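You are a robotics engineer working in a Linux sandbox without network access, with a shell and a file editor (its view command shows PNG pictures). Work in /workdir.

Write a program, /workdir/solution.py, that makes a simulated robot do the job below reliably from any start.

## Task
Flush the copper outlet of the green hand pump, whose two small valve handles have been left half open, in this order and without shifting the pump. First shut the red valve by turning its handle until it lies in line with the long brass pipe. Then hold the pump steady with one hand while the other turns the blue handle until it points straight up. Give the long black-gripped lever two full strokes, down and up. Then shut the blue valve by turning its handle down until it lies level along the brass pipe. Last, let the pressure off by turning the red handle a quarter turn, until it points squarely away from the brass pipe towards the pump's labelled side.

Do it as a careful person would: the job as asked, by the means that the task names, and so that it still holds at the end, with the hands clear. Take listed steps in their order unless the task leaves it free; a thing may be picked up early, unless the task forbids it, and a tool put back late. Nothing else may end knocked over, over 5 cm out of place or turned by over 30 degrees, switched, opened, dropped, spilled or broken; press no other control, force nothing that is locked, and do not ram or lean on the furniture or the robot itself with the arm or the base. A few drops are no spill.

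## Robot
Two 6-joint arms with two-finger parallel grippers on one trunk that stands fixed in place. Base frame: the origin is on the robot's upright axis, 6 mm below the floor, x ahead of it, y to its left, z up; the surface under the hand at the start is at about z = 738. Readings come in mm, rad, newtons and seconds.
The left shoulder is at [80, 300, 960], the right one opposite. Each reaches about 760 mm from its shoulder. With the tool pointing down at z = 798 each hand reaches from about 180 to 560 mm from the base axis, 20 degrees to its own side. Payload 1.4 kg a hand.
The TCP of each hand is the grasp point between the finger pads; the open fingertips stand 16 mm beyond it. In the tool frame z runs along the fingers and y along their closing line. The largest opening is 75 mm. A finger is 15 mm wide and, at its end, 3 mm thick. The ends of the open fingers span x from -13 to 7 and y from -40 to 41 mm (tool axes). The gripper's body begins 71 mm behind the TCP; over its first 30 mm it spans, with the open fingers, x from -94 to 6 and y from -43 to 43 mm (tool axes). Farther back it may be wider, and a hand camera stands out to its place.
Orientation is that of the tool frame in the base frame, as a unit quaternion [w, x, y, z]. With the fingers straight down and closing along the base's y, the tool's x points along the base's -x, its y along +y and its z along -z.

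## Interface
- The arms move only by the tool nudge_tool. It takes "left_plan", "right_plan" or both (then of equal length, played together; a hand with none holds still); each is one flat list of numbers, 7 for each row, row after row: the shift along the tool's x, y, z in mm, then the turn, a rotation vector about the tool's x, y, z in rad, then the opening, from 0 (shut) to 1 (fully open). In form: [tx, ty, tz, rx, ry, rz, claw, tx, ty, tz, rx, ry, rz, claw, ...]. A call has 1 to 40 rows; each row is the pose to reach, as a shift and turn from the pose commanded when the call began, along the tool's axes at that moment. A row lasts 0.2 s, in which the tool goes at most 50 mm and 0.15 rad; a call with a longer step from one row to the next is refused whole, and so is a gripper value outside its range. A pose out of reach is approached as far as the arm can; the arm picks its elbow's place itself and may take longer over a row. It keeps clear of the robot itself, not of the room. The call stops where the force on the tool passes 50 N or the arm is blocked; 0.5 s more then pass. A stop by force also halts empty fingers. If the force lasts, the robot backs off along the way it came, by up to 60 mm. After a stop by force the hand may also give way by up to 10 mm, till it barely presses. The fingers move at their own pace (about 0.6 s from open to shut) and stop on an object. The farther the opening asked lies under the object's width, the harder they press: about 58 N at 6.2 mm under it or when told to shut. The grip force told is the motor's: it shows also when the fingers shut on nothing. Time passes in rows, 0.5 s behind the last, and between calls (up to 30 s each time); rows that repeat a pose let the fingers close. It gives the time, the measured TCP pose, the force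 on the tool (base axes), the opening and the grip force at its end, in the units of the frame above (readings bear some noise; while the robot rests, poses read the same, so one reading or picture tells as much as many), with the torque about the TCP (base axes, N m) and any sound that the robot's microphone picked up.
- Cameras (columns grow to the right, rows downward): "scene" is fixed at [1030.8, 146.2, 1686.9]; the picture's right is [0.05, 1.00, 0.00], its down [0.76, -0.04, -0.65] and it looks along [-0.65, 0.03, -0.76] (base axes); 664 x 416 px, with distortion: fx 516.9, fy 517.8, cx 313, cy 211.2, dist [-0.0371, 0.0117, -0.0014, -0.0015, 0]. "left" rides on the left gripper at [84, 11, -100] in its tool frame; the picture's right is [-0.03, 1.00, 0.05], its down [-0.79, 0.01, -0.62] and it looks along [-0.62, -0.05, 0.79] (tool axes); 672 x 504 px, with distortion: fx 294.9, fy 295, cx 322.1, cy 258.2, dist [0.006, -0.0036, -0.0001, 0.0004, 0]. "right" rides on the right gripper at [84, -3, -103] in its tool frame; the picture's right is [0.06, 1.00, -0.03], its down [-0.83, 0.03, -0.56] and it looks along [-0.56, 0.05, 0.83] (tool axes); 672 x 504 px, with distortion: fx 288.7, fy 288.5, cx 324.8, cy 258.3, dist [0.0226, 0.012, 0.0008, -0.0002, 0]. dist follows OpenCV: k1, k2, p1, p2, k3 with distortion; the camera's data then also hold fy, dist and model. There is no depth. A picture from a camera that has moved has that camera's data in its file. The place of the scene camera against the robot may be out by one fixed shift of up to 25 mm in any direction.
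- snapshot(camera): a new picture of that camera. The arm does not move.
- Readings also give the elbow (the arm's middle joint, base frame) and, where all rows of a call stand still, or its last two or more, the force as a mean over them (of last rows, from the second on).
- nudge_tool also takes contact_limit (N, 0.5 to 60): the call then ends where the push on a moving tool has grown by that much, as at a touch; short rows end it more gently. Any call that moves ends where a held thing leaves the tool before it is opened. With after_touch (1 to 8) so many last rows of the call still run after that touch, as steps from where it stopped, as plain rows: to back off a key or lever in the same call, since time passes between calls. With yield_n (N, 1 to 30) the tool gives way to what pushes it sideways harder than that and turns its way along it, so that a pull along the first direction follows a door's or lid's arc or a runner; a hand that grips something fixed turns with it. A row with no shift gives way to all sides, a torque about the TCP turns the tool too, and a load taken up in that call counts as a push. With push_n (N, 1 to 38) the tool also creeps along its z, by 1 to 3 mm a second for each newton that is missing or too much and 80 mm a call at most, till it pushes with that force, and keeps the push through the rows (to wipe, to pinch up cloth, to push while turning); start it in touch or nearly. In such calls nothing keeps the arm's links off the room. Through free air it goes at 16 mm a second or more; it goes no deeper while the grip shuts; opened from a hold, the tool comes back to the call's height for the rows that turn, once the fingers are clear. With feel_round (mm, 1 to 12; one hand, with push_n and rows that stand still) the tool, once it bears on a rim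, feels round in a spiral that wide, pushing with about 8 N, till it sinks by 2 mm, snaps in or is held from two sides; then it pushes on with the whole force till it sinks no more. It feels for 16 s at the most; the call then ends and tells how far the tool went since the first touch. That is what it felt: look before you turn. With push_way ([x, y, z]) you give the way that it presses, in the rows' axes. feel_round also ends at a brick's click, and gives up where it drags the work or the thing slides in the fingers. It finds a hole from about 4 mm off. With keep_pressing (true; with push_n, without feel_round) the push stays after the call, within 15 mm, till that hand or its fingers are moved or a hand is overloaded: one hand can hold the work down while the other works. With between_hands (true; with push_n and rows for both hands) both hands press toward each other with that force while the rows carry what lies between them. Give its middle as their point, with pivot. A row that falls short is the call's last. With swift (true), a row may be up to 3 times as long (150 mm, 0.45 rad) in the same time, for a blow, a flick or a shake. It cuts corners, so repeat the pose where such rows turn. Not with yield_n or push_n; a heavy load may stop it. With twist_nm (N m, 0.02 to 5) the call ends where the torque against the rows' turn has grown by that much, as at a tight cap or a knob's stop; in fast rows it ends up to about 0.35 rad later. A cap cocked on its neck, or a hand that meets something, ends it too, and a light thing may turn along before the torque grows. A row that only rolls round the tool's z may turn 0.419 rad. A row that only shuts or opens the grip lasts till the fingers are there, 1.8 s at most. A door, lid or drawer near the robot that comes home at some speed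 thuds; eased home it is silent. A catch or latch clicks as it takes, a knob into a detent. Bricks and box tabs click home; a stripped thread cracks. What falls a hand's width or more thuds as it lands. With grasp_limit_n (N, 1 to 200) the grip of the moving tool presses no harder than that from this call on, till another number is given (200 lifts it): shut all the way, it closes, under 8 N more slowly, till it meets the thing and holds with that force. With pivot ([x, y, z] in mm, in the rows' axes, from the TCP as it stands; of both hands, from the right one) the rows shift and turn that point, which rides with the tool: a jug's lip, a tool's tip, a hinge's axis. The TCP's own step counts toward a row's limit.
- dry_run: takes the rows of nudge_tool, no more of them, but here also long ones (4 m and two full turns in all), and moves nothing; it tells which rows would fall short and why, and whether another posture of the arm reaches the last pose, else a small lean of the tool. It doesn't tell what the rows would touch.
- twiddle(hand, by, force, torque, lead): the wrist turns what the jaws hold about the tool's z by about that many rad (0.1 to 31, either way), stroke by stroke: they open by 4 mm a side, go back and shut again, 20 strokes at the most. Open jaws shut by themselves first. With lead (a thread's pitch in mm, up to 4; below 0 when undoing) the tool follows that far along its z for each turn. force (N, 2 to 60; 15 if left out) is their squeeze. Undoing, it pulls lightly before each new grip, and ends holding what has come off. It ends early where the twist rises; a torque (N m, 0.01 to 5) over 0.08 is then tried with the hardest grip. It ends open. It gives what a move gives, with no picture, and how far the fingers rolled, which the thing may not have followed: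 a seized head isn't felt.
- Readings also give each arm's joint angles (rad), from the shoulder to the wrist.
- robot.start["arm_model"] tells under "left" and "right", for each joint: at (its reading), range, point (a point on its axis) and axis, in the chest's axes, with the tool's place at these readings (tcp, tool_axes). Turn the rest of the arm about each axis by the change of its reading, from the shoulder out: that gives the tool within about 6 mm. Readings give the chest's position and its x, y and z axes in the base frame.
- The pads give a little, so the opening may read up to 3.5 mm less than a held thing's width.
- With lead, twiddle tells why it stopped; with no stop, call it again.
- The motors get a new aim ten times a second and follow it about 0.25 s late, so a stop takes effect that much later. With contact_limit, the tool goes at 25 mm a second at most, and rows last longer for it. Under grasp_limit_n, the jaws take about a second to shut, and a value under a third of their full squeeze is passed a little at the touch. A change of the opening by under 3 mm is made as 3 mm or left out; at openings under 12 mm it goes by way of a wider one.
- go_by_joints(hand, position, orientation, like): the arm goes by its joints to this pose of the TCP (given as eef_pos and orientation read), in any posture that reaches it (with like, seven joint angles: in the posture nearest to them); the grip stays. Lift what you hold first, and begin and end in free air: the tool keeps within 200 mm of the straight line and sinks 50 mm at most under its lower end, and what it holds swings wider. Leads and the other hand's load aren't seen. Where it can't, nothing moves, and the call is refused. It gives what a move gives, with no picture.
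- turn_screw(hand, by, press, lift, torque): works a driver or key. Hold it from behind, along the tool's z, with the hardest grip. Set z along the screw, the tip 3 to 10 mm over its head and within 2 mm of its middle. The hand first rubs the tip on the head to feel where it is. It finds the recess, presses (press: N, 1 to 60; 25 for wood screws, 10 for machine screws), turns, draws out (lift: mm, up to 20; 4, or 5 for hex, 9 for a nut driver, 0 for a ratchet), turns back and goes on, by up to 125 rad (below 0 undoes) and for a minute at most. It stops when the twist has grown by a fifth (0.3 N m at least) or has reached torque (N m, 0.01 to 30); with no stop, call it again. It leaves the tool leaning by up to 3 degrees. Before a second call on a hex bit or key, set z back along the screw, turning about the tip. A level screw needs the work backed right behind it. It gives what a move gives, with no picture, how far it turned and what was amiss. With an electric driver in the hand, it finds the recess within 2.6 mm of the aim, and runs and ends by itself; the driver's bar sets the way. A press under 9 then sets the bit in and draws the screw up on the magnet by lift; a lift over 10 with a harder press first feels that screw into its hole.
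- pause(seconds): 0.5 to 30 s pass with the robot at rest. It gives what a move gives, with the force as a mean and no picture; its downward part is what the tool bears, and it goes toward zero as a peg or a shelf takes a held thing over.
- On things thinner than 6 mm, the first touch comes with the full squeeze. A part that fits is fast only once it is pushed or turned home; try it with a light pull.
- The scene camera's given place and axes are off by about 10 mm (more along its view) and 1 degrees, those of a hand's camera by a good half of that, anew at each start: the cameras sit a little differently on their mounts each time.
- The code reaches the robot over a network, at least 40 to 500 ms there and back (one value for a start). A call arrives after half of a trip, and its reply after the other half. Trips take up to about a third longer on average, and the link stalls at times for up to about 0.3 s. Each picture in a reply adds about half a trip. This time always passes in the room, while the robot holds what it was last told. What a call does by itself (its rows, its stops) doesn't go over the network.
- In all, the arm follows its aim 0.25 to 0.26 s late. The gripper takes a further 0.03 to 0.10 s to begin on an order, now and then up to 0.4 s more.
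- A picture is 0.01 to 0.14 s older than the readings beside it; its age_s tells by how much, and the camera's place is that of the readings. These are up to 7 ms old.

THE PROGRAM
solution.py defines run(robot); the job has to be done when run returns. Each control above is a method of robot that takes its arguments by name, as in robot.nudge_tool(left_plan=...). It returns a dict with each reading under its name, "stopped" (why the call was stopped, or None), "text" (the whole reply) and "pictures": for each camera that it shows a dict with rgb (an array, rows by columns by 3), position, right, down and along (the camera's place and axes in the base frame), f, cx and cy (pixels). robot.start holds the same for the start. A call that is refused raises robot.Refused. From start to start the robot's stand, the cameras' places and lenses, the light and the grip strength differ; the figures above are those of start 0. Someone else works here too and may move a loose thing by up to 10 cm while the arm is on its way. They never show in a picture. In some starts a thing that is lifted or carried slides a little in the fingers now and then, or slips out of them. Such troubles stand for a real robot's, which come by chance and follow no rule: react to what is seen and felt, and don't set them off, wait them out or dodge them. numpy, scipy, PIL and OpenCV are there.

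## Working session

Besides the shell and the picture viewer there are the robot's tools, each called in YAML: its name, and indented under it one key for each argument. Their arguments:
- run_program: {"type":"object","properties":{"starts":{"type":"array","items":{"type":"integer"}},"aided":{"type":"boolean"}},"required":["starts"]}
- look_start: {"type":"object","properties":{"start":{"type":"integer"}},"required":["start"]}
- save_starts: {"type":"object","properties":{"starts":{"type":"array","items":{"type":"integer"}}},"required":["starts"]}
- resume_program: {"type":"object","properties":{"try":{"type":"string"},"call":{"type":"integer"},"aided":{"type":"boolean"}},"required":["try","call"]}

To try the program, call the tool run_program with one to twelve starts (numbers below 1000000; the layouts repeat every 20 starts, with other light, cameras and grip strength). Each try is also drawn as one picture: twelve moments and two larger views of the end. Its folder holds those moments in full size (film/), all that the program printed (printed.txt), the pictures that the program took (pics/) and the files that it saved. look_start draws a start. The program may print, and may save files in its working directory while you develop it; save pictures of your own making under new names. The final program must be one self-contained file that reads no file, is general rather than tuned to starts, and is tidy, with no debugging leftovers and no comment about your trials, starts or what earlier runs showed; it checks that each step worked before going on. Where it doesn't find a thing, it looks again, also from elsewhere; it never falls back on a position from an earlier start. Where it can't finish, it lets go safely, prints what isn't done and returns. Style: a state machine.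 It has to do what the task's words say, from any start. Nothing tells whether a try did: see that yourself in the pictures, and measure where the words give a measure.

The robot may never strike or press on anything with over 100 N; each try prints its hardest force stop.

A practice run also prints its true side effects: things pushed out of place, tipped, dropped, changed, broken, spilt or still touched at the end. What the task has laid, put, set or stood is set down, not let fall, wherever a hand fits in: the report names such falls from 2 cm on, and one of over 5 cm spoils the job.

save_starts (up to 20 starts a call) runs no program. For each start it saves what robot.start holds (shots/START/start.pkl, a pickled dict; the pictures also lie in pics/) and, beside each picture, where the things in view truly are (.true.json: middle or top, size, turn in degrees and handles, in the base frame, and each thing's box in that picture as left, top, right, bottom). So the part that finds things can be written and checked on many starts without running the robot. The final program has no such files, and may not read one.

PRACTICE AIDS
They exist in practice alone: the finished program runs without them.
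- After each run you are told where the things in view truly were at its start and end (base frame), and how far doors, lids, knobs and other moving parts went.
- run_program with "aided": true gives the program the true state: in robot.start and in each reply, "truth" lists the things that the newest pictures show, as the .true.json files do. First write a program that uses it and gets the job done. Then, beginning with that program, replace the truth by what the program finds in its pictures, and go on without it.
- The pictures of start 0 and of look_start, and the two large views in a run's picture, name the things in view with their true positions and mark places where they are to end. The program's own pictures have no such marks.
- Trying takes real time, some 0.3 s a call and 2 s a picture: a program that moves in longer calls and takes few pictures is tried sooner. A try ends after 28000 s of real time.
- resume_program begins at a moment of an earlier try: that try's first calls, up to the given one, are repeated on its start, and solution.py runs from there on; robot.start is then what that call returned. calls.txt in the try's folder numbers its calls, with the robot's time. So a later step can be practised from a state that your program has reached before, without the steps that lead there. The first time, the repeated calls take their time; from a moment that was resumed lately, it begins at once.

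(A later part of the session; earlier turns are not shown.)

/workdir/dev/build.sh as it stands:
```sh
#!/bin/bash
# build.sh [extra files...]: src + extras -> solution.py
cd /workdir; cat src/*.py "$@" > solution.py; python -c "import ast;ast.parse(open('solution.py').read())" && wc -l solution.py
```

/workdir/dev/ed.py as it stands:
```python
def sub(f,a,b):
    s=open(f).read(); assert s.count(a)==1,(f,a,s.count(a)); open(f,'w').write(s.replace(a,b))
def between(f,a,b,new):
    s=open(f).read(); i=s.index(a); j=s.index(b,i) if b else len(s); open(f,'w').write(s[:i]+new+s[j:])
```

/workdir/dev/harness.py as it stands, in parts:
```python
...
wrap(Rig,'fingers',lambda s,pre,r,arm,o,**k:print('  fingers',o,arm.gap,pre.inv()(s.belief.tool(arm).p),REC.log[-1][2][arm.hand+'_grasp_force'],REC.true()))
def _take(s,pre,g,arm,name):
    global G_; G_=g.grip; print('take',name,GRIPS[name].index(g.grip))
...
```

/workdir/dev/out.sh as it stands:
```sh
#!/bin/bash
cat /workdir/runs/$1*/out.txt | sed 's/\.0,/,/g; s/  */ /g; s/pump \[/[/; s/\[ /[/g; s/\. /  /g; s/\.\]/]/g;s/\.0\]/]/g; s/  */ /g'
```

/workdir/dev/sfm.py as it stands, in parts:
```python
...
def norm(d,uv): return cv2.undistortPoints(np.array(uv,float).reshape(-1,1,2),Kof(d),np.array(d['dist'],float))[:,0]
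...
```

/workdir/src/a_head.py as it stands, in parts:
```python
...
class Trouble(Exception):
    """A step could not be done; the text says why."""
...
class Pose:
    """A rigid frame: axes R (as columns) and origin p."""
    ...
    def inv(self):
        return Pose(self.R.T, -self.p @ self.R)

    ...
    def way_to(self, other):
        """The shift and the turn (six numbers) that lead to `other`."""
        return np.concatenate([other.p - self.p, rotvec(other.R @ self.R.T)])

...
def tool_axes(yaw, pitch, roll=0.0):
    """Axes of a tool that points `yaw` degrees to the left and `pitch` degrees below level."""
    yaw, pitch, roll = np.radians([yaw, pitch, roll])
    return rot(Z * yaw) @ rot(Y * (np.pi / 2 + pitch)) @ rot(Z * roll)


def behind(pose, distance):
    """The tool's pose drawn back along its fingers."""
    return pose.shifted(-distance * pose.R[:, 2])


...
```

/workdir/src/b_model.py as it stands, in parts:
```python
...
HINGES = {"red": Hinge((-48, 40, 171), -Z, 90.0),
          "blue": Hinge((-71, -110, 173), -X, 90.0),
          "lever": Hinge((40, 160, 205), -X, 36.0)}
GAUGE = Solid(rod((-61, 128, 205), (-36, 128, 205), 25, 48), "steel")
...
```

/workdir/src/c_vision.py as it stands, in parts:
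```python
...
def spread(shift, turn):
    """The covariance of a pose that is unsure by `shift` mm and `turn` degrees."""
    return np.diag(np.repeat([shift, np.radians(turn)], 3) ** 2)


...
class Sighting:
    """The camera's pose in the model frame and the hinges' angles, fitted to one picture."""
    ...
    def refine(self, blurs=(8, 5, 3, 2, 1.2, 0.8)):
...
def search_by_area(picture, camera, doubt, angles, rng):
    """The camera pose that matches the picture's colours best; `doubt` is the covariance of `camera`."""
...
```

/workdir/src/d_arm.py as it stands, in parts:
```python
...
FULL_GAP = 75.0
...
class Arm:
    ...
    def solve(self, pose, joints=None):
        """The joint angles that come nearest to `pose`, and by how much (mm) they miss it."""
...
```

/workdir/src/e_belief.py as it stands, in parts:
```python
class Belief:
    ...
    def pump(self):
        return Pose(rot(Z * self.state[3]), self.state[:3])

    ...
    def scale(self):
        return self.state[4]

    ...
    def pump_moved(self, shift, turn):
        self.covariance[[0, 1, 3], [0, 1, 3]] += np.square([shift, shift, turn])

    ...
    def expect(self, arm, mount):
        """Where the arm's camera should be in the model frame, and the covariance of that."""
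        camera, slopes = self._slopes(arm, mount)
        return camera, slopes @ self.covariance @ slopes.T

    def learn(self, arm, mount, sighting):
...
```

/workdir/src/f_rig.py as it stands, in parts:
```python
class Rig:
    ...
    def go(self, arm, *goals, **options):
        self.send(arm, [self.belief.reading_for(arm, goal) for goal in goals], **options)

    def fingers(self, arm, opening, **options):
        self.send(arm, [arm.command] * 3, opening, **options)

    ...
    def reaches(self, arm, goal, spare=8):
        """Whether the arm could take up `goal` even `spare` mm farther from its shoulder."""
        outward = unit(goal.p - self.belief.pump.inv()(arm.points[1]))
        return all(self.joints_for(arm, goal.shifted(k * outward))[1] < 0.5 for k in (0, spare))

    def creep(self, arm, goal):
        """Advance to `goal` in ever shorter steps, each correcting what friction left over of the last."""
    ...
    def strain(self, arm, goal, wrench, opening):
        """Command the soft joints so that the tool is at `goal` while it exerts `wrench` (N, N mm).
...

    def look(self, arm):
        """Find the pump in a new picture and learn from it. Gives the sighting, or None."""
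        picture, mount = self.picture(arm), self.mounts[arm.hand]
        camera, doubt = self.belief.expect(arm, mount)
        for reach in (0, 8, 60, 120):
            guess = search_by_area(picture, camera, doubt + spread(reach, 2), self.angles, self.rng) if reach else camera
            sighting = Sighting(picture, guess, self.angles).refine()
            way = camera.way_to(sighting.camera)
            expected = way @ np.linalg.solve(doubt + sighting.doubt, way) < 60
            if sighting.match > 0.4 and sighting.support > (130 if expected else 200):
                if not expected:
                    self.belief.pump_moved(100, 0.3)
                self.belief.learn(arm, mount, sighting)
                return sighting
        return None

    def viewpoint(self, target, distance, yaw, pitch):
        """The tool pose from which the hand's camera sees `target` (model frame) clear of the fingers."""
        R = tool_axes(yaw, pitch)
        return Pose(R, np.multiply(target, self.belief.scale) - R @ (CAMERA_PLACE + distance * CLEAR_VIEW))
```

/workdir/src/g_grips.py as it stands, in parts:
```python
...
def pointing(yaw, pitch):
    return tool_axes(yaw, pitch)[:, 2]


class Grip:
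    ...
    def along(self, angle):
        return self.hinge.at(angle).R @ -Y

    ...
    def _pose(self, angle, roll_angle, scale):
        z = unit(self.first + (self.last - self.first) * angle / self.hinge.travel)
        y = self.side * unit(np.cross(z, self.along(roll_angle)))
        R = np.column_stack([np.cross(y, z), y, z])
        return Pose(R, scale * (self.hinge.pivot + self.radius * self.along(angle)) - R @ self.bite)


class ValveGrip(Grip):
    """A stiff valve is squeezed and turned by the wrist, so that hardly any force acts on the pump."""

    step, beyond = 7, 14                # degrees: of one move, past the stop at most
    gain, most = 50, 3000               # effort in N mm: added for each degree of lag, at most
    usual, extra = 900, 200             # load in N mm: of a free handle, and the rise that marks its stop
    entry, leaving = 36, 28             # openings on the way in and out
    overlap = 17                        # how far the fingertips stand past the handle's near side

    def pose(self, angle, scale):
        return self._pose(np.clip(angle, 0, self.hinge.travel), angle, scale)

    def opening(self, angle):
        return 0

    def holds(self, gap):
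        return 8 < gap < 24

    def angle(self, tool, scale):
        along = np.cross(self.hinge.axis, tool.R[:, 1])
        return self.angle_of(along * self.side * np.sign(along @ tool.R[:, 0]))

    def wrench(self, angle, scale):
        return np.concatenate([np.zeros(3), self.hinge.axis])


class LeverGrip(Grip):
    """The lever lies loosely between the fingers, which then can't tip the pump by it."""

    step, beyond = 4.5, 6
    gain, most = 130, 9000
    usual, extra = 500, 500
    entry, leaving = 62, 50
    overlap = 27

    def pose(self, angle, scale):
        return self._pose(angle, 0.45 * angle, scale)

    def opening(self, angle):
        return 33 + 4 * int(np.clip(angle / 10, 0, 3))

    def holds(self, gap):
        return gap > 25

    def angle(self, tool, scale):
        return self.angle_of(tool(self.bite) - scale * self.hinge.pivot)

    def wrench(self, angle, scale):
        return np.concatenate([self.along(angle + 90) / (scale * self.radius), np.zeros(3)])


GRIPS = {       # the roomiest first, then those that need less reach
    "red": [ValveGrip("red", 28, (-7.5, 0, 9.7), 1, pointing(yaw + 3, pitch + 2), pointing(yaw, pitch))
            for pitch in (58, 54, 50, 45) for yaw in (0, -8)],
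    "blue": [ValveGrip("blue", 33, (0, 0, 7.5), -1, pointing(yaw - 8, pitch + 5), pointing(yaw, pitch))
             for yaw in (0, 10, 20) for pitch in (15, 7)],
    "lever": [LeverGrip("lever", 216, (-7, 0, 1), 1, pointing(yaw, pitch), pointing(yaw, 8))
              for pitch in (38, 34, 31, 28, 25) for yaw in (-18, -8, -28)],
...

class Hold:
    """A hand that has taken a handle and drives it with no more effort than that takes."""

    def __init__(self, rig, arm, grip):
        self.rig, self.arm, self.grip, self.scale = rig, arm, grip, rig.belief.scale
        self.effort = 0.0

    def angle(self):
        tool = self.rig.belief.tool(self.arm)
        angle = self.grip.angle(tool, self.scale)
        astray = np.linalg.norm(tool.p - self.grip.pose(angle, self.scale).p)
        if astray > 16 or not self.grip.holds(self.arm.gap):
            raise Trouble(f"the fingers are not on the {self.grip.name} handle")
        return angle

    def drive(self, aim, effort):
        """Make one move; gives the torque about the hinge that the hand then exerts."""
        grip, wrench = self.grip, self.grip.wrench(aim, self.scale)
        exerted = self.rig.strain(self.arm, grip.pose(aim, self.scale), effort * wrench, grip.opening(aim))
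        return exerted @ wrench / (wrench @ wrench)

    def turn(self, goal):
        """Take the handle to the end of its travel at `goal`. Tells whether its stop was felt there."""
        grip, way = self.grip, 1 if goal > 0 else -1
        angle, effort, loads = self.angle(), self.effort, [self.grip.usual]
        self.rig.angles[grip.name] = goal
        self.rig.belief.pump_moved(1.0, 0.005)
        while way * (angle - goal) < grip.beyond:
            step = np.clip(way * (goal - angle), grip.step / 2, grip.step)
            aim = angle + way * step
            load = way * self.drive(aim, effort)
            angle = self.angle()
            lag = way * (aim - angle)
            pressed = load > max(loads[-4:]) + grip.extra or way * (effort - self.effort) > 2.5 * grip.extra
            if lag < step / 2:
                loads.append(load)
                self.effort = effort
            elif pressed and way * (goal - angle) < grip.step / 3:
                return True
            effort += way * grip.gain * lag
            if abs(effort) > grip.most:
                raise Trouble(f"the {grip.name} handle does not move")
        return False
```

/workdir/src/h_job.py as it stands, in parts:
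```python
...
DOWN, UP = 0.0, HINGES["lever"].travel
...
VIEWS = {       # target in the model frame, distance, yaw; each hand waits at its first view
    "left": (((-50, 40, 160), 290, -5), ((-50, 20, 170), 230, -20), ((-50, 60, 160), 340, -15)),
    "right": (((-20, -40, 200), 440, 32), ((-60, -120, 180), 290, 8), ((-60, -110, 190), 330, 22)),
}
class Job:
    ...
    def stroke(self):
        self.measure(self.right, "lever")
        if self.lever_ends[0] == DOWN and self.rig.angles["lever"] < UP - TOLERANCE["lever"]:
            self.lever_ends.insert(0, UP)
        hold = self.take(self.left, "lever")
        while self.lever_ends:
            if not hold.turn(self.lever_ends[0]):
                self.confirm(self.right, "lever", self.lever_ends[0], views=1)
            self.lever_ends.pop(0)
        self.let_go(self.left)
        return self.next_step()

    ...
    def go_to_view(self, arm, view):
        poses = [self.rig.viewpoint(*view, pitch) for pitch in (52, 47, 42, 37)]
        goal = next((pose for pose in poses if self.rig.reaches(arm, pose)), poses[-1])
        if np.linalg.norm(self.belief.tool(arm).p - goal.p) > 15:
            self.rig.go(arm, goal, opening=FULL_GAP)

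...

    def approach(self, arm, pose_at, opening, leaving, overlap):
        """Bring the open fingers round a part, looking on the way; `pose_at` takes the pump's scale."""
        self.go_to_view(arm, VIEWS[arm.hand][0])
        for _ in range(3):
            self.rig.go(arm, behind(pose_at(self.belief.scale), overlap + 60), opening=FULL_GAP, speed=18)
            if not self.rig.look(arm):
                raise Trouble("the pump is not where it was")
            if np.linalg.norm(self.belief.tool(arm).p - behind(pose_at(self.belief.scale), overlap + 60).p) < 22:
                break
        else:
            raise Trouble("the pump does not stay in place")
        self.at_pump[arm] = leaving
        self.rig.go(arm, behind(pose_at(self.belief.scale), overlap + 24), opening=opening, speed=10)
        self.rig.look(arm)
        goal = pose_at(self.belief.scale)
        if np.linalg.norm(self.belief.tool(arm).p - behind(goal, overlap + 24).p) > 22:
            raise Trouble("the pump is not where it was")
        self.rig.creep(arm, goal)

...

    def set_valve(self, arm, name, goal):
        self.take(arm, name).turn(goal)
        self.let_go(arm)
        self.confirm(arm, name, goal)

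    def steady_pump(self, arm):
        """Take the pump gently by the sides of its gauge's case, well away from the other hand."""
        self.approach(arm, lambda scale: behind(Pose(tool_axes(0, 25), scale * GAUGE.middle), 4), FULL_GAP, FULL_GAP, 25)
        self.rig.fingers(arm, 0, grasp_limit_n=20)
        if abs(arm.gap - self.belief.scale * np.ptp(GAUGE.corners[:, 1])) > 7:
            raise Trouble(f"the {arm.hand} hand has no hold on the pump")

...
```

```bash
cd /workdir && cat > /tmp/e.py <<'E'
import sys; sys.path.insert(0,'/workdir/dev')
from ed import *
g='/workdir/src/g_grips.py'
between(g,'class ValveGrip','    def pose(self, angle, scale):\n        return self._pose(np.clip','''class ValveGrip(Grip):
    """A stiff valve is squeezed and turned by the wrist, so that hardly any force acts on the pump."""

    step, play, beyond = 7, 1.5, 14     # degrees: of one move, of the hold, past the stop at most
    first_effort, gain, most = 400, 50, 3000    # N mm: to begin with, for each degree of lag, at most
    usual, extra = 900, 200             # N mm: the load of a free handle, the rise that marks its stop
    entry, leaving = 36, 28             # openings on the way in and out
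    standoffs = (80, 41)                # distances at which the hand stops to look on its way in

''')
between(g,'class LeverGrip','    def pose(self, angle, scale):\n        return self._pose(angle, 0.45','''class LeverGrip(Grip):
    """The lever lies loosely between the fingers, which then can't tip the pump by it."""

    step, play, beyond = 4.5, 2, 6
    first_effort, gain, most = 0, 130, 9000
    usual, extra = 500, 500
    entry, leaving = 62, 50
    standoffs = (150, 90, 51)

''')
sub(g,'''    def wrench(self, angle, scale):
        return np.concatenate([np.zeros(3), self.hinge.axis])
''','''    def wrench(self, angle, scale):
        return np.concatenate([np.zeros(3), self.hinge.axis])

    def weight(self):
        """How hard to bear down (N), so that a twist about the upright doesn't turn the pump along."""
        return 15 * abs(self.hinge.axis[2])

    def path(self, angle, goal):
        return angle, (angle + goal) / 2, goal + (self.beyond if goal > 0 else -self.beyond)
''')
sub(g,'''        return np.concatenate([self.along(angle + 90) / (scale * self.radius), np.zeros(3)])
''','''        return np.concatenate([self.along(angle + 90) / (scale * self.radius), np.zeros(3)])

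    def weight(self):
        return 0

    def path(self, angle, goal):
        return np.linspace(0, self.hinge.travel, 3)
''')
sub(g,'''            for pitch in (58, 54, 50, 45) for yaw in (0, -8)],
''','''            for pitch in (58, 54, 50, 45) for yaw in (0, -8)]
    + [ValveGrip("red", 33, (-7.5, 0, 11), -1, pointing(-10, pitch), pointing(-10, pitch))
       for pitch in (58, 54, 50, 45)],
''')
between(g,'class Hold:',None,'''class Hold:
    """A hand that has taken a handle and drives it with no more effort than that takes.

    A greater `firmness` asks for a greater rise of the load before a stop is believed.
    """

    def __init__(self, rig, arm, grip, firmness):
        self.rig, self.arm, self.grip, self.scale = rig, arm, grip, rig.belief.scale
        self.extra, self.effort, self.weight = firmness * grip.extra, 0.0, 0.0

    def angle(self):
        tool = self.rig.belief.tool(self.arm)
        angle = self.grip.angle(tool, self.scale)
        astray = np.linalg.norm(tool.p - self.grip.pose(angle, self.scale).p)
        if astray > 16 or not self.grip.holds(self.arm.gap):
            raise Trouble(f"the fingers are not on the {self.grip.name} handle")
        return angle

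    def drive(self, aim, effort):
        """Make one move; gives the torque about the hinge that the hand then exerts."""
        grip, turning = self.grip, self.grip.wrench(aim, self.scale)
        self.weight = min(self.weight + 5, grip.weight())
        wrench = effort * turning + (0, 0, -self.weight, 0, 0, 0)
        exerted = self.rig.strain(self.arm, grip.pose(aim, self.scale), wrench, grip.opening(aim))
        return exerted @ turning / (turning @ turning)

    def turn(self, goal):
        """Take the handle to the end of its travel at `goal`. Tells whether its stop was felt there."""
        grip, way = self.grip, 1 if goal > 0 else -1
        self.effort += way * grip.first_effort
        self.rig.angles[grip.name] = goal
        self.rig.belief.pump_moved(1.0, 0.005)
        past, effort, loads = way * (self.angle() - goal), self.effort, [grip.usual]
        while past < grip.beyond:
            step = np.clip(-past, grip.step / 2, grip.step)
            aim = past + step
            load = way * self.drive(goal + way * aim, effort)
            past = way * (self.angle() - goal)
            stalled = aim - past > step / 2
            pressed = load > max(loads[-4:]) + self.extra or way * (effort - self.effort) > 2.5 * self.extra
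            if pressed and past > (-grip.play if stalled else grip.play):
                return True
            if not stalled and past < 0:
                loads.append(load)
                self.effort = effort
            effort += way * grip.gain * (aim - past)
            if abs(effort) > grip.most:
                raise Trouble(f"the {grip.name} handle does not move")
        return False
''')
j='/workdir/src/h_job.py'
between(j,'    def approach(','    def set_valve(','''    def approach(self, arm, pose_at, opening, leaving, standoffs):
        """Bring the open fingers round a part, looking on the way; `pose_at` takes the pump's scale."""
        self.go_to_view(arm, VIEWS[arm.hand][0])
        for standoff in standoffs:
            first, last = standoff == standoffs[0], standoff == standoffs[-1]
            self.rig.go(arm, behind(pose_at(self.belief.scale), standoff),
                        opening=opening if last else FULL_GAP, speed=10 if last else 18)
            self.at_pump[arm] = leaving
            seen = self.rig.look(arm)
            astray = np.linalg.norm(self.belief.tool(arm).p - behind(pose_at(self.belief.scale), standoff).p)
            if astray > 25 or first and not seen:
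                raise Trouble("the pump is not where it was")
        self.rig.creep(arm, pose_at(self.belief.scale))

    def choose_grip(self, arm, name, goal):
        """The first grip that the arm reaches throughout, or failing that, up to the handle's stop."""
        angle = self.rig.angles[name]
        for limits in ((-np.inf, np.inf), (0, HINGES[name].travel)):
            for grip in GRIPS[name]:
                path = np.clip(grip.path(angle, goal), *limits)
                if all(self.rig.reaches(arm, grip.pose(each, self.belief.scale)) for each in path):
                    return grip
        raise Trouble(f"the {name} handle is out of reach")

    def take(self, arm, name, goal):
        """Put the fingers on a hinge's handle; closing them may jolt the hand, which then tries anew."""
        grip, angle = self.choose_grip(arm, name, goal), self.rig.angles[name]
        self.approach(arm, lambda scale: grip.pose(angle, scale), grip.entry, grip.leaving, grip.standoffs)
        pose = grip.pose(angle, self.belief.scale)
        for allowed in (2.5, 3.0, 4.5):
            self.rig.fingers(arm, grip.opening(angle), grasp_limit_n=200)
            if abs(pose.inv()(self.belief.tool(arm).p)[2]) < allowed:
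                return Hold(self.rig, arm, grip, firmness=1 + self.troubles)
            self.rig.fingers(arm, grip.entry)
            self.rig.go(arm, behind(pose, 15), speed=6)
            self.rig.creep(arm, pose)
        raise Trouble(f"the fingers do not sit well on the {name} handle")

''')
sub(j,'self.take(arm, name).turn(goal)','self.take(arm, name, goal).turn(goal)')
sub(j,'self.take(self.left, "lever")','self.take(self.left, "lever", DOWN)')
sub(j,'''        self.approach(arm, lambda scale: behind(Pose(tool_axes(0, 25), scale * GAUGE.middle), 4), FULL_GAP, FULL_GAP, 25)
''','''        self.approach(arm, lambda scale: behind(Pose(tool_axes(0, 25), scale * GAUGE.middle), 4),
                      FULL_GAP, FULL_GAP, (85, 49))
''')
r='/workdir/src/f_rig.py'
between(r,'    def look(','    def viewpoint(','''    def look(self, arm):
        """Find the pump in a new picture and learn from it. Gives the sighting, or None."""
        picture, mount = self.picture(arm), self.mounts[arm.hand]
        camera, doubt = self.belief.expect(arm, mount)
        fits = []
        for reach in (0, 8, 60, 120):
            guess = camera
            if reach:
                guess = search_by_area(picture, camera, doubt + spread(reach, 2), self.angles, self.rng)
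            sighting = Sighting(picture, guess, self.angles).refine()
            if sighting.match > 0.25:
                sighting.refine((3, 2, 1.2, 0.8))
            way = camera.way_to(sighting.camera)
            expected = sighting.support > 60 and way @ np.linalg.solve(doubt + sighting.doubt, way) < 60
            if sighting.match > (0.33 if expected else 0.4) and (expected or sighting.support > 200):
                fits.append((sighting, expected))
                if sighting.match > 0.41:
                    break
        if not fits:
            return None
        sighting, expected = max(fits, key=lambda fit: fit[0].match)
        if not expected:
            self.belief.pump_moved(100, 0.3)
        self.belief.learn(arm, mount, sighting)
        return sighting

''')
h='/workdir/dev/harness.py'
sub(h,'def _take(s,pre,g,arm,name):','def _take(s,pre,g,arm,name,goal):')
E
python /tmp/e.py && dev/build.sh dev/harness.py
```

```text
1163 solution.py
```

run_program:
  starts: [1,4,10]
  aided: true

```text
start 1: the program ran to its end; ended at 505 s after 292 calls; force stops 0; side effects: none; picture: runs/014_start1/film.png
truly, at the start (base frame, mm): red release valve middle [589.0, 53.0, 969.0], turned to 45.0 degrees (shut 0.0, open 90.0); green test pump middle [658.0, 31.0, 922.0], turned -89.0 degrees; blue stub valve middle [588.0, -108.0, 996.0], turned to 45.0 degrees (shut 0.0, open 90.0); pump lever middle [699.0, 27.0, 1128.0], turned to -0.0 degrees (shut 0.0, open 36.0); furniture polish can middle [482.0, -263.0, 894.0], turned -142.0 degrees; lid middle [482.0, -263.0, 989.0], turned -142.0 degrees; narrow waste elbow middle [449.0, -462.0, 815.0], turned -17.0 degrees; small clip jaw middle [666.0, 290.0, 832.0],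 turned to -5.0 degrees (shut -5.0, open 20.0); front right small clip lid middle [675.0, 290.0, 839.0], turned to -0.0 degrees (shut 0.0, open 150.0); wide waste elbow middle [549.0, -427.0, 818.0], turned -58.0 degrees; front left small clip lid middle [672.0, 434.0, 839.0], turned to -0.0 degrees (shut 0.0, open 150.0); wide waste pipe middle [483.0, 596.0, 815.0], turned -89.0 degrees; back right small clip lid middle [715.0, 290.0, 839.0], turned to -0.0 degrees (shut 0.0, open 150.0); long plastic pipe middle [713.0, 363.0, 830.0], turned -89.0 degrees; back left small clip lid middle [712.0, 435.0, 839.0], turned to -0.0 degrees (shut 0.0, open 150.0); pipe clip board middle [740.0, 363.0, 816.0], turned -89.0 degrees
truly, at the end (base frame, mm): red release valve middle [581.0, 72.0, 969.0], turned to 90.0 degrees (shut 0.0, open 90.0); green test pump middle [658.0, 31.0, 922.0], turned -89.0 degrees; blue stub valve middle [587.0, -118.0, 972.0], turned to -0.0 degrees (shut 0.0, open 90.0); pump lever middle [699.0, 27.0, 1128.0], turned to -0.0 degrees (shut 0.0, open 36.0); lid middle [482.0, -263.0, 989.0], turned -142.0 degrees; furniture polish can middle [482.0, -263.0, 894.0], turned -142.0 degrees; pump gauge needle middle [595.0, 163.0, 1005.0], turned to 0.0 degrees (shut 0.0, open 270.0); brass blanking cap middle [609.0, 0.0, 973.0], turned -89.0 degrees; pump piston middle [698.0, 140.0, 1000.0], slid to 0.0 (shut 0.0, open 42.0); narrow waste elbow middle [449.0, -462.0, 815.0], turned -17.0 degrees
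truly, parts that move: red release valve turns from 0 (shut) to 90 (open) degrees: 45 at the start, 3.7 to 90 on the way, 90 at the end; blue stub valve turns from 0 (shut) to 90 (open) degrees: 45 at the start, -0 to 90 on the way, -0 at the end; pump lever turns from 0 (shut) to 36 (open) degrees: -0 at the start, -0 to 36 on the way, -0 at the end; small clip jaw turns from -5 (shut) to 20 (open) degrees: -5 at the start, -5 to -5 on the way, -5 at the end; front right small clip lid turns from 0 (shut) to 150 (open) degrees: -0 at the start, -0 to -0 on the way, -0 at the end; front left small clip lid turns from 0 (shut) to 150 (open) degrees: -0 at the start, -0 to -0 on the way, -0 at the end; back right small clip lid turns from 0 (shut) to 150 (open) degrees: -0 at the start, -0 to -0 on the way, -0 at the end; back left small clip lid turns from 0 (shut) to 150 (open) degrees: -0 at the start, -0 to -0 on the way, -0 at the end

start 4: the program ran to its end; ended at 338 s after 236 calls; force stops 0; side effects: none; picture: runs/014_start4/film.png
truly, at the start (base frame, mm): red release valve middle [557.0, 24.0, 965.0], turned to 45.0 degrees (shut 0.0, open 90.0); green test pump middle [624.0, -2.0, 918.0], turned -93.0 degrees; blue stub valve middle [544.0, -136.0, 993.0], turned to 45.0 degrees (shut 0.0, open 90.0); pump lever middle [665.0, -9.0, 1125.0], turned to -0.0 degrees (shut 0.0, open 36.0); narrow waste elbow middle [367.0, -411.0, 811.0], turned -38.0 degrees; wide waste elbow middle [481.0, -453.0, 814.0], turned -62.0 degrees; small clip jaw middle [651.0, 256.0, 828.0], turned to -5.0 degrees (shut -5.0, open 20.0); front right small clip lid middle [660.0, 255.0, 835.0], turned to -0.0 degrees (shut 0.0, open 150.0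); swept waste tee middle [543.0, -518.0, 813.0], turned -58.0 degrees; small double pipe clip middle [615.0, -475.0, 797.0], turned -69.0 degrees; front left small clip lid middle [669.0, 400.0, 835.0], turned to -0.0 degrees (shut 0.0, open 150.0); wide waste pipe middle [491.0, 576.0, 811.0], turned -93.0 degrees; back right small clip lid middle [700.0, 253.0, 835.0], turned to -0.0 degrees (shut 0.0, open 150.0); long plastic pipe middle [704.0, 325.0, 826.0], turned -93.0 degrees; swept waste bend middle [390.0, -607.0, 814.0], turned 177.0 degrees; back left small clip lid middle [709.0, 398.0, 835.0], turned to -0.0 degrees (shut 0.0, open 150.0)
truly, at the end (base frame, mm): red release valve middle [550.0, 44.0, 965.0], turned to 90.0 degrees (shut 0.0, open 90.0); green test pump middle [624.0, -2.0, 918.0], turned -94.0 degrees; blue stub valve middle [542.0, -146.0, 968.0], turned to -0.0 degrees (shut 0.0, open 90.0); pump lever middle [665.0, -9.0, 1125.0], turned to -0.0 degrees (shut 0.0, open 36.0); pump gauge needle middle [571.0, 134.0, 1001.0], turned to 0.0 degrees (shut 0.0, open 270.0); brass blanking cap middle [572.0, -30.0, 970.0], turned -94.0 degrees; pump piston middle [672.0, 104.0, 997.0], slid to 0.0 (shut 0.0, open 43.0); wide waste elbow middle [481.0, -453.0, 814.0], turned -62.0 degrees
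truly, parts that move: red release valve turns from 0 (shut) to 90 (open) degrees: 45 at the start, -0 to 90 on the way, 90 at the end; blue stub valve turns from 0 (shut) to 90 (open) degrees: 45 at the start, -0 to 90 on the way, -0 at the end; pump lever turns from 0 (shut) to 36 (open) degrees: -0 at the start, -0 to 36 on the way, -0 at the end; small clip jaw turns from -5 (shut) to 20 (open) degrees: -5 at the start, -5 to -5 on the way, -5 at the end; front right small clip lid turns from 0 (shut) to 150 (open) degrees: -0 at the start, -0 to -0 on the way, -0 at the end; front left small clip lid turns from 0 (shut) to 150 (open) degrees: -0 at the start, -0 to -0 on the way, -0 at the end; back right small clip lid turns from 0 (shut) to 150 (open) degrees: -0 at the start, -0 to -0 on the way, -0 at the end; back left small clip lid turns from 0 (shut) to 150 (open) degrees: -0 at the start, -0 to -0 on the way, -0 at the end

start 10: the program ran to its end; ended at 331 s after 234 calls; force stops 0; side effects: none; picture: runs/014_start10/film.png
truly, at the start (base frame, mm): red release valve middle [513.0, 100.0, 1009.0], turned to 45.0 degrees (shut 0.0, open 90.0); green test pump middle [586.0, 83.0, 961.0], turned -85.0 degrees; blue stub valve middle [523.0, -67.0, 1038.0], turned to 45.0 degrees (shut 0.0, open 90.0); pump lever middle [629.0, 82.0, 1175.0], turned to -0.0 degrees (shut 0.0, open 36.0); narrow waste elbow middle [398.0, -338.0, 849.0], turned 21.0 degrees; thick bleach bottle middle [382.0, 402.0, 968.0], turned -165.0 degrees; furniture polish can middle [510.0, -278.0, 931.0], turned -110.0 degrees; wide waste elbow middle [506.0, -401.0, 852.0], turned -54.0 degrees; lid middle [510.0, -278.0, 1030.0], turned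 -110.0 degrees; waste pipe adaptor middle [535.0, -518.0, 851.0], turned -85.0 degrees; swept waste tee middle [580.0, -459.0, 852.0], turned -50.0 degrees; brass blanking cap middle [537.0, 46.0, 1014.0], turned -85.0 degrees; small double pipe clip middle [648.0, -403.0, 834.0], turned -61.0 degrees; pump piston middle [619.0, 199.0, 1042.0], slid to 0.0 (shut 0.0, open 44.0); small loose clip left lid middle [652.0, -377.0, 834.0], turned to -0.0 degrees (shut 0.0, open 150.0); long plastic pipe middle [619.0, 431.0, 865.0], turned -85.0 degrees
truly, at the end (base frame, mm): red release valve middle [504.0, 119.0, 1009.0], turned to 90.0 degrees (shut 0.0, open 90.0); green test pump middle [586.0, 83.0, 961.0], turned -85.0 degrees; blue stub valve middle [524.0, -77.0, 1012.0], turned to -0.0 degrees (shut 0.0, open 90.0); pump lever middle [629.0, 82.0, 1175.0], turned to -0.0 degrees (shut 0.0, open 36.0); lid middle [382.0, 402.0, 1098.0], turned -165.0 degrees; pump gauge needle middle [511.0, 214.0, 1047.0], turned to 0.0 degrees (shut 0.0, open 270.0); lid middle [510.0, -278.0, 1030.0], turned -110.0 degrees; thick bleach bottle middle [382.0, 402.0, 968.0], turned -165.0 degrees; furniture polish can middle [510.0, -278.0, 931.0], turned -110.0 degrees; brass blanking cap middle [537.0, 46.0, 1014.0], turned -85.0 degrees; narrow waste elbow middle [398.0, -338.0, 849.0], turned 21.0 degrees; pump piston middle [619.0, 199.0, 1042.0], slid to 0.0 (shut 0.0, open 44.0); wide waste elbow middle [506.0, -401.0, 852.0], turned -54.0 degrees; small clip jaw middle [575.0, 352.0, 867.0], turned to -5.0 degrees (shut -5.0, open 20.0); front right small clip lid middle [585.0, 353.0, 874.0], turned to -0.0 degrees (shut 0.0, open 150.0); back right small clip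 lid middle [626.0, 356.0, 874.0], turned to -0.0 degrees (shut 0.0, open 150.0)
truly, parts that move: red release valve turns from 0 (shut) to 90 (open) degrees: 45 at the start, -0 to 90 on the way, 90 at the end; blue stub valve turns from 0 (shut) to 90 (open) degrees: 45 at the start, -0 to 90 on the way, -0 at the end; pump lever turns from 0 (shut) to 36 (open) degrees: -0 at the start, -0 to 36 on the way, -0 at the end; pump piston slides from 0 (shut) to 44 (open) mm: 0 at the start, 0 to 43 on the way, 0 at the end; small loose clip left lid turns from 0 (shut) to 150 (open) degrees: -0 at the start, -0 to -0 on the way, -0 at the end; small loose clip right lid turns from 0 (shut) to 150 (open) degrees: -0 at the start, -0 to -0 on the way, -0 at the end; pump gauge needle turns from 0 (shut) to 270 (open) degrees: 0 at the start, 0 to 0 on the way, 0 at the end; small clip jaw turns from -5 (shut) to 20 (open) degrees: -5 at the start, -5 to -5 on the way, -5 at the end
```

```bash
cd /workdir && python dev/sum.py 014; dev/out.sh 014_start1 | head -60 | cut -c1-110
```

```text
== 014_start1
 r=43.0 l=36.0 b=44.0
red7 at[0,-3,0]lag4 | n17 end-5.6 true 9 ld0.7/0.8 gap15-18 z1..4 F8 r=7.0 !!Could not shut the red valve: the red handle stands 7 degrees short. r=8.0 l=36.0 b=44.0
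red7 at[0,1,0]lag4 | n9 end0.5 true 4 ld0.6/0.7 gap14-15 z2..4 F8 r=3.0 hold[1,1,1]lag8 50.7
blue0 at[1,-1,0]lag3 | n10 end92.4 true 90 ld0.9/1.3 gap14-15 z-3..-1 F10 b=88.0 l=36.0
lever9 at[0,2,0]lag17 | n11 end-0.1 true 0 ld4.5/7.0 gap33-45 z-5..-1 F16 | n12 end38.3 true 36 ld4.5/7.6 gap33-46 z-2..0 F16 |ABORT n1 end36.6 true 36 ld2.2/2.2 gap46-46 z-5..-5 F3 !!Could not give the lever two strokes: the fingers are not on the lever handle. r=3.0 l=36.0 b=89.0 l=36.0
lever9 at[0,1,1]lag17 | n12 end-0.1 true 0 ld3.9/7.3 gap34-45 z-6..-1 F14 | n16 end39.4 true 36 ld4.3/7.6 gap33-45 z-2..1 F14 hold[-1,0,0]lag7 50.7
blue0 at[-2,0,-1]lag3 | n17 end-4.5 true -0 ld0.9/1.3 gap14-16 z-1..0 F9 b=1.0
red2 at[1,1,2]lag1 | n14 end93.5 true 90 ld0.8/1.0 gap14-17 z-3..6 F10 r=90.0 DONE  minmatch [0.37, 123.0] [0.51, 189.0]
== 014_start10
 r=44.0 l=36.0 b=43.0
red8 at[0,0,-1]lag5 | n13 end-8.7 true -0 ld0.8/1.1 gap16-18 z1..2 F7 r=-1.0 hold[0,1,-1]lag3 52.8
blue0 at[0,1,-1]lag4 | n10 end92.6 true 90 ld0.9/1.4 gap14-16 z-4..-1 F11 b=88.0 l=36.0
lever0 at[-1,1,-1]lag5 | n13 end-3.0 true 0 ld2.2/5.4 gap33-45 z-2..3 F10 | n12 end37.5 true 36 ld3.4/5.7 gap33-45 z4..7 F13 | n13 end-3.0 true 0 ld3.6/5.8 gap33-45 z-2..3 F11 | n13 end37.8 true 36 ld4.2/6.4 gap33-45 z3..6 F13 hold[0,1,-1]lag5 52.8
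blue0 at[0,-1,0]lag4 | n18 end-7.3 true -0 ld0.9/1.3 gap15-18 z-1..1 F6 b=1.0
red0 at[-1,0,0]lag8 | n17 end96.7 true 90 ld0.9/1.2 gap15-17 z-2..4 F6 r=89.0 DONE  minmatch [0.42, 79.0] [0.51, 147.0]
== 014_start4
 r=43.0 l=35.6 b=45.0
red9 at[0,0,-1]lag4 | n17 end-14.2 true -0 ld0.8/1.3 gap16-18 z-1..2 F11 r=-1.0 hold[1,0,0]lag5 51.0
blue0 at[0,1,-1]lag3 | n10 end91.3 true 90 ld0.9/1.4 gap14-15 z-2..-1 F8 b=89.0 l=36.0
lever3 at[0,0,-1]lag15 | n11 end0.6 true 0 ld3.6/8.0 gap33-45 z-4..-0 F14 | n14 end38.3 true 36 ld5.0/8.9 gap33-45 z-1..3 F16 | n13 end0.5 true 0 ld5.0/9.2 gap33-45 z-5..-0 F14 | n14 end38.5 true 36 ld4.7/6.7 gap33-46 z-2..2 F13 hold[0,0,0]lag5 51.0
blue0 at[2,0,0]lag3 | n18 end-4.7 true -0 ld1.0/1.3 gap14-16 z-1..0 F5 b=0.0
red0 at[-1,3,0]lag4 | n15 end93.9 true 90 ld0.9/1.4 gap14-18 z-1..4 F8 r=89.0 DONE  minmatch [0.47, 120.0] [0.52, 183.0]
look#3 left 0.49 282 [-47.2 -33.2 -51.6] s 1.004
look#4 right 0.53 307 [-29.7 8.9 12.5] s 1.014
look#6 left 0.49 515 [-1.5 5.1 3 ] s 1.020
 measure red 43.0 TRUE r 45 b 45 l 36 [658, 31, 922] -89.0
look#8 right 0.51 377 [-0.3 -1.4 -2.8] s 1.020
 measure lever 36.0 TRUE r 45 b 45 l 36 [658, 31, 922] -89.0
 measure blue 44.0 TRUE r 45 b 45 l 36 [658, 31, 922] -89.0
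look#10 left 0.49 408 [-2.9 2.3 -0.8] s 1.024
look#12 left 0.45 340 [-1 -0.4 0.7] s 1.025
 creep#18 [-0.5 -2.6 -0.3] [-3.7 1.2 -0.4] lag 4
 fingers 0 15.2 [-0.3 1.6 0.1] 56.7 TRUE r 45 b 45 l 36 [658, 31, 922] -89.0
take red 7
 > 37.1 40.8 u -0.40 [-0.1 0.4 0.8] 15.2 [1 -0 5] tq 0.81 r 43 b 45 l 36 [658, 31, 922] -89.0
 > 33.8 37.9 u -0.59 [0.8 2.7 1.7] 15.2 [0 -1 10] tq 0.72 r 41 b 45 l 36 [658, 31, 922] -89.0
 > 30.9 34.5 u -0.79 [1.6 5.8 2.6] 15.5 [-6 2 12] tq 0.73 r 38 b 45 l 36 [658, 31, 922] -89.0
 > 27.5 30.7 u -0.97 [0.8 6.1 2.4] 15.5 [-3 0 13] tq 0.76 r 35 b 45 l 36 [658, 31, 922] -89.0
 > 23.7 26.5 u -1.13 [0.5 6.4 2.7] 15.5 [-2 -1 15] tq 0.73 r 32 b 45 l 36 [658, 31, 922] -89.0
 > 19.5 22.0 u -1.27 [-0.2 7.2 2.7] 15.9 [-8 0 12] tq 0.72 r 29 b 45 l 36 [658, 31, 922] -89.0
 > 15.0 17.7 u -1.40 [-0.5 7.9 3 ] 16.3 [-6 -1 13] tq 0.74 r 26 b 45 l 36 [658, 31, 922] -89.0
 > 10.7 13.2 u -1.53 [-0.9 8.3 2.8] 16.3 [-6 -0 13] tq 0.74 r 22 b 45 l 36 [658, 31, 922] -89.0
 > 6.2 8.8 u -1.66 [-1.4 8.8 2.8] 16.6 [-6 -1 12] tq 0.79 r 19 b 45 l 36 [658, 31, 922] -89.0
 > 1.8 4.1 u -1.79 [-1.8 8.9 2.6] 17.0 [-2 -4 15] tq 0.73 r 16 b 45 l 36 [658, 31, 922] -89.0
 > 0.0 1.9 u -1.90 [-2 9.2 2.8] 17.0 [-4 -4 13] tq 0.72 r 14 b 45 l 36 [658, 31, 922] -89.0
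 > -1.6 -0.0 u -2.00 [-2.1 9.4 2.7] 17.0 [-3 -5 13] tq 0.72 r 13 b 45 l 36 [658, 31, 922] -89.0
 > -3.5 -2.4 u -2.08 [-2.4 8.6 3.6] 17.4 [-1 -6 14] tq 0.73 r 11 b 45 l 36 [658, 31, 922] -89.0
 > -5.9 -4.8 u -2.13 [-2.2 8.4 4.1] 17.8 [-6 -3 13] tq 0.82 r 10 b 45 l 36 [658, 31, 922] -89.0
 > -8.3 -4.8 u -2.19 [-2.3 8.2 4.1] 17.8 [-2 -5 14] tq 0.70 r 9 b 45 l 36 [658, 31, 922] -89.0
 > -8.3 -5.2 u -2.36 [-2.5 8.2 4.3] 17.8 [-3 -4 13] tq 0.73 r 9 b 45 l 36 [658, 31, 922] -89.0
 > -8.7 -5.6 u -2.52 [-2.6 7.9 4.4] 17.8 [-2 -5 12] tq 0.77 r 9 b 45 l 36 [658, 31, 922] -89.0
turned red 0.0 True
 fingers 28 27.8 [2.1 -1.1 -0.9] 0.0 TRUE r 8 b 45 l 36 [658, 31, 922] -89.0
look#41 left 0.50 537 [1 0.7 -0.9] s 1.024
 measure red 7.0 TRUE r 8 b 45 l 36 [658, 31, 922] -89.0
Could not shut the red valve: the red handle stands 7 degrees short.
look#44 left 0.49 295 [0.1 -1.6 1.9] s 1.026
look#45 right 0.53 310 [-1 0.6 0.7] s 1.025
look#47 left 0.49 526 [0.3 0.8 -1 ] s 1.025
 measure red 8.0 TRUE r 8 b 45 l 36 [658, 31, 922] -89.0
look#49 right 0.51 378 [0.1 0.1 -0.9] s 1.025
 measure lever 36.0 TRUE r 8 b 45 l 36 [658, 31, 922] -89.0
 measure blue 44.0 TRUE r 8 b 45 l 36 [658, 31, 922] -89.0
look#51 left 0.37 385 [-1.5 1 -0.9] s 1.026
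look#53 left 0.40 305 [-1 0.4 -0.4] s 1.027
 creep#59 [0.3 1.3 0.4] [-6.3 1.6 -0.7] lag 4
 fingers 0 14.8 [0.4 -1.8 -0.1] 57.1 TRUE r 8 b 45 l 36 [658, 31, 922] -89.0
take red 7
 > 0.8 7.3 u -0.40 [0.1 1.3 1.5] 14.8 [-1 -1 5] tq 0.20 r 8 b 45 l 36 [658, 31, 922] -89.0
 > 0.3 7.6 u -0.73 [-0.6 3.3 2.6] 14.8 [-2 -3 11] tq 0.29 r 8 b 45 l 36 [658, 31, 922] -89.0
 > 0.6 7.2 u -1.09 [-1 5.9 3.8] 14.4 [-7 -1 14] tq 0.53 r 8 b 45 l 36 [658, 31, 922] -89.0
 > 0.2 6.0 u -1.42 [-1.4 6 3.6] 14.8 [-4 -3 13] tq 0.66 r 8 b 45 l 36 [658, 31, 922] -89.0
 > 0.0 4.6 u -1.71 [-2.1 6.3 3.9] 14.8 [-6 -3 15] tq 0.62 r 7 b 45 l 36 [658, 31, 922] -89.0
 > 0.0 3.8 u -1.95 [-2.3 6.3 4 ] 14.8 [-6 -2 12] tq 0.67 r 6 b 45 l 36 [658, 31, 922] -89.0
 > 0.0 3.2 u -2.14 [-2.7 6.2 3.9] 14.8 [-3 -5 14] tq 0.68 r 6 b 45 l 36 [658, 31, 922] -89.0
 > -0.3 2.1 u -2.30 [-3 6 3.9] 14.8 [-4 -4 14] tq 0.61 r 5 b 45 l 36 [658, 31, 922] -89.0
 > -1.4 0.5 u -2.42 [-2.9 6.1 4 ] 14.8 [-8 -2 13] tq 0.71 r 4 b 45 l 36 [658, 31, 922] -89.0
turned red 0.0 True
 fingers 28 27.4 [-0.6 1.4 0.3] 0.1 TRUE r 4 b 45 l 36 [658, 31, 922] -89.0
look#74 left 0.49 535 [0.8 0.1 -0.5] s 1.027
 measure red 3.0 TRUE r 4 b 45 l 36 [658, 31, 922] -89.0
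look#76 left 0.54 269 [-2.1 -0.8 -1.3] s 1.027
```

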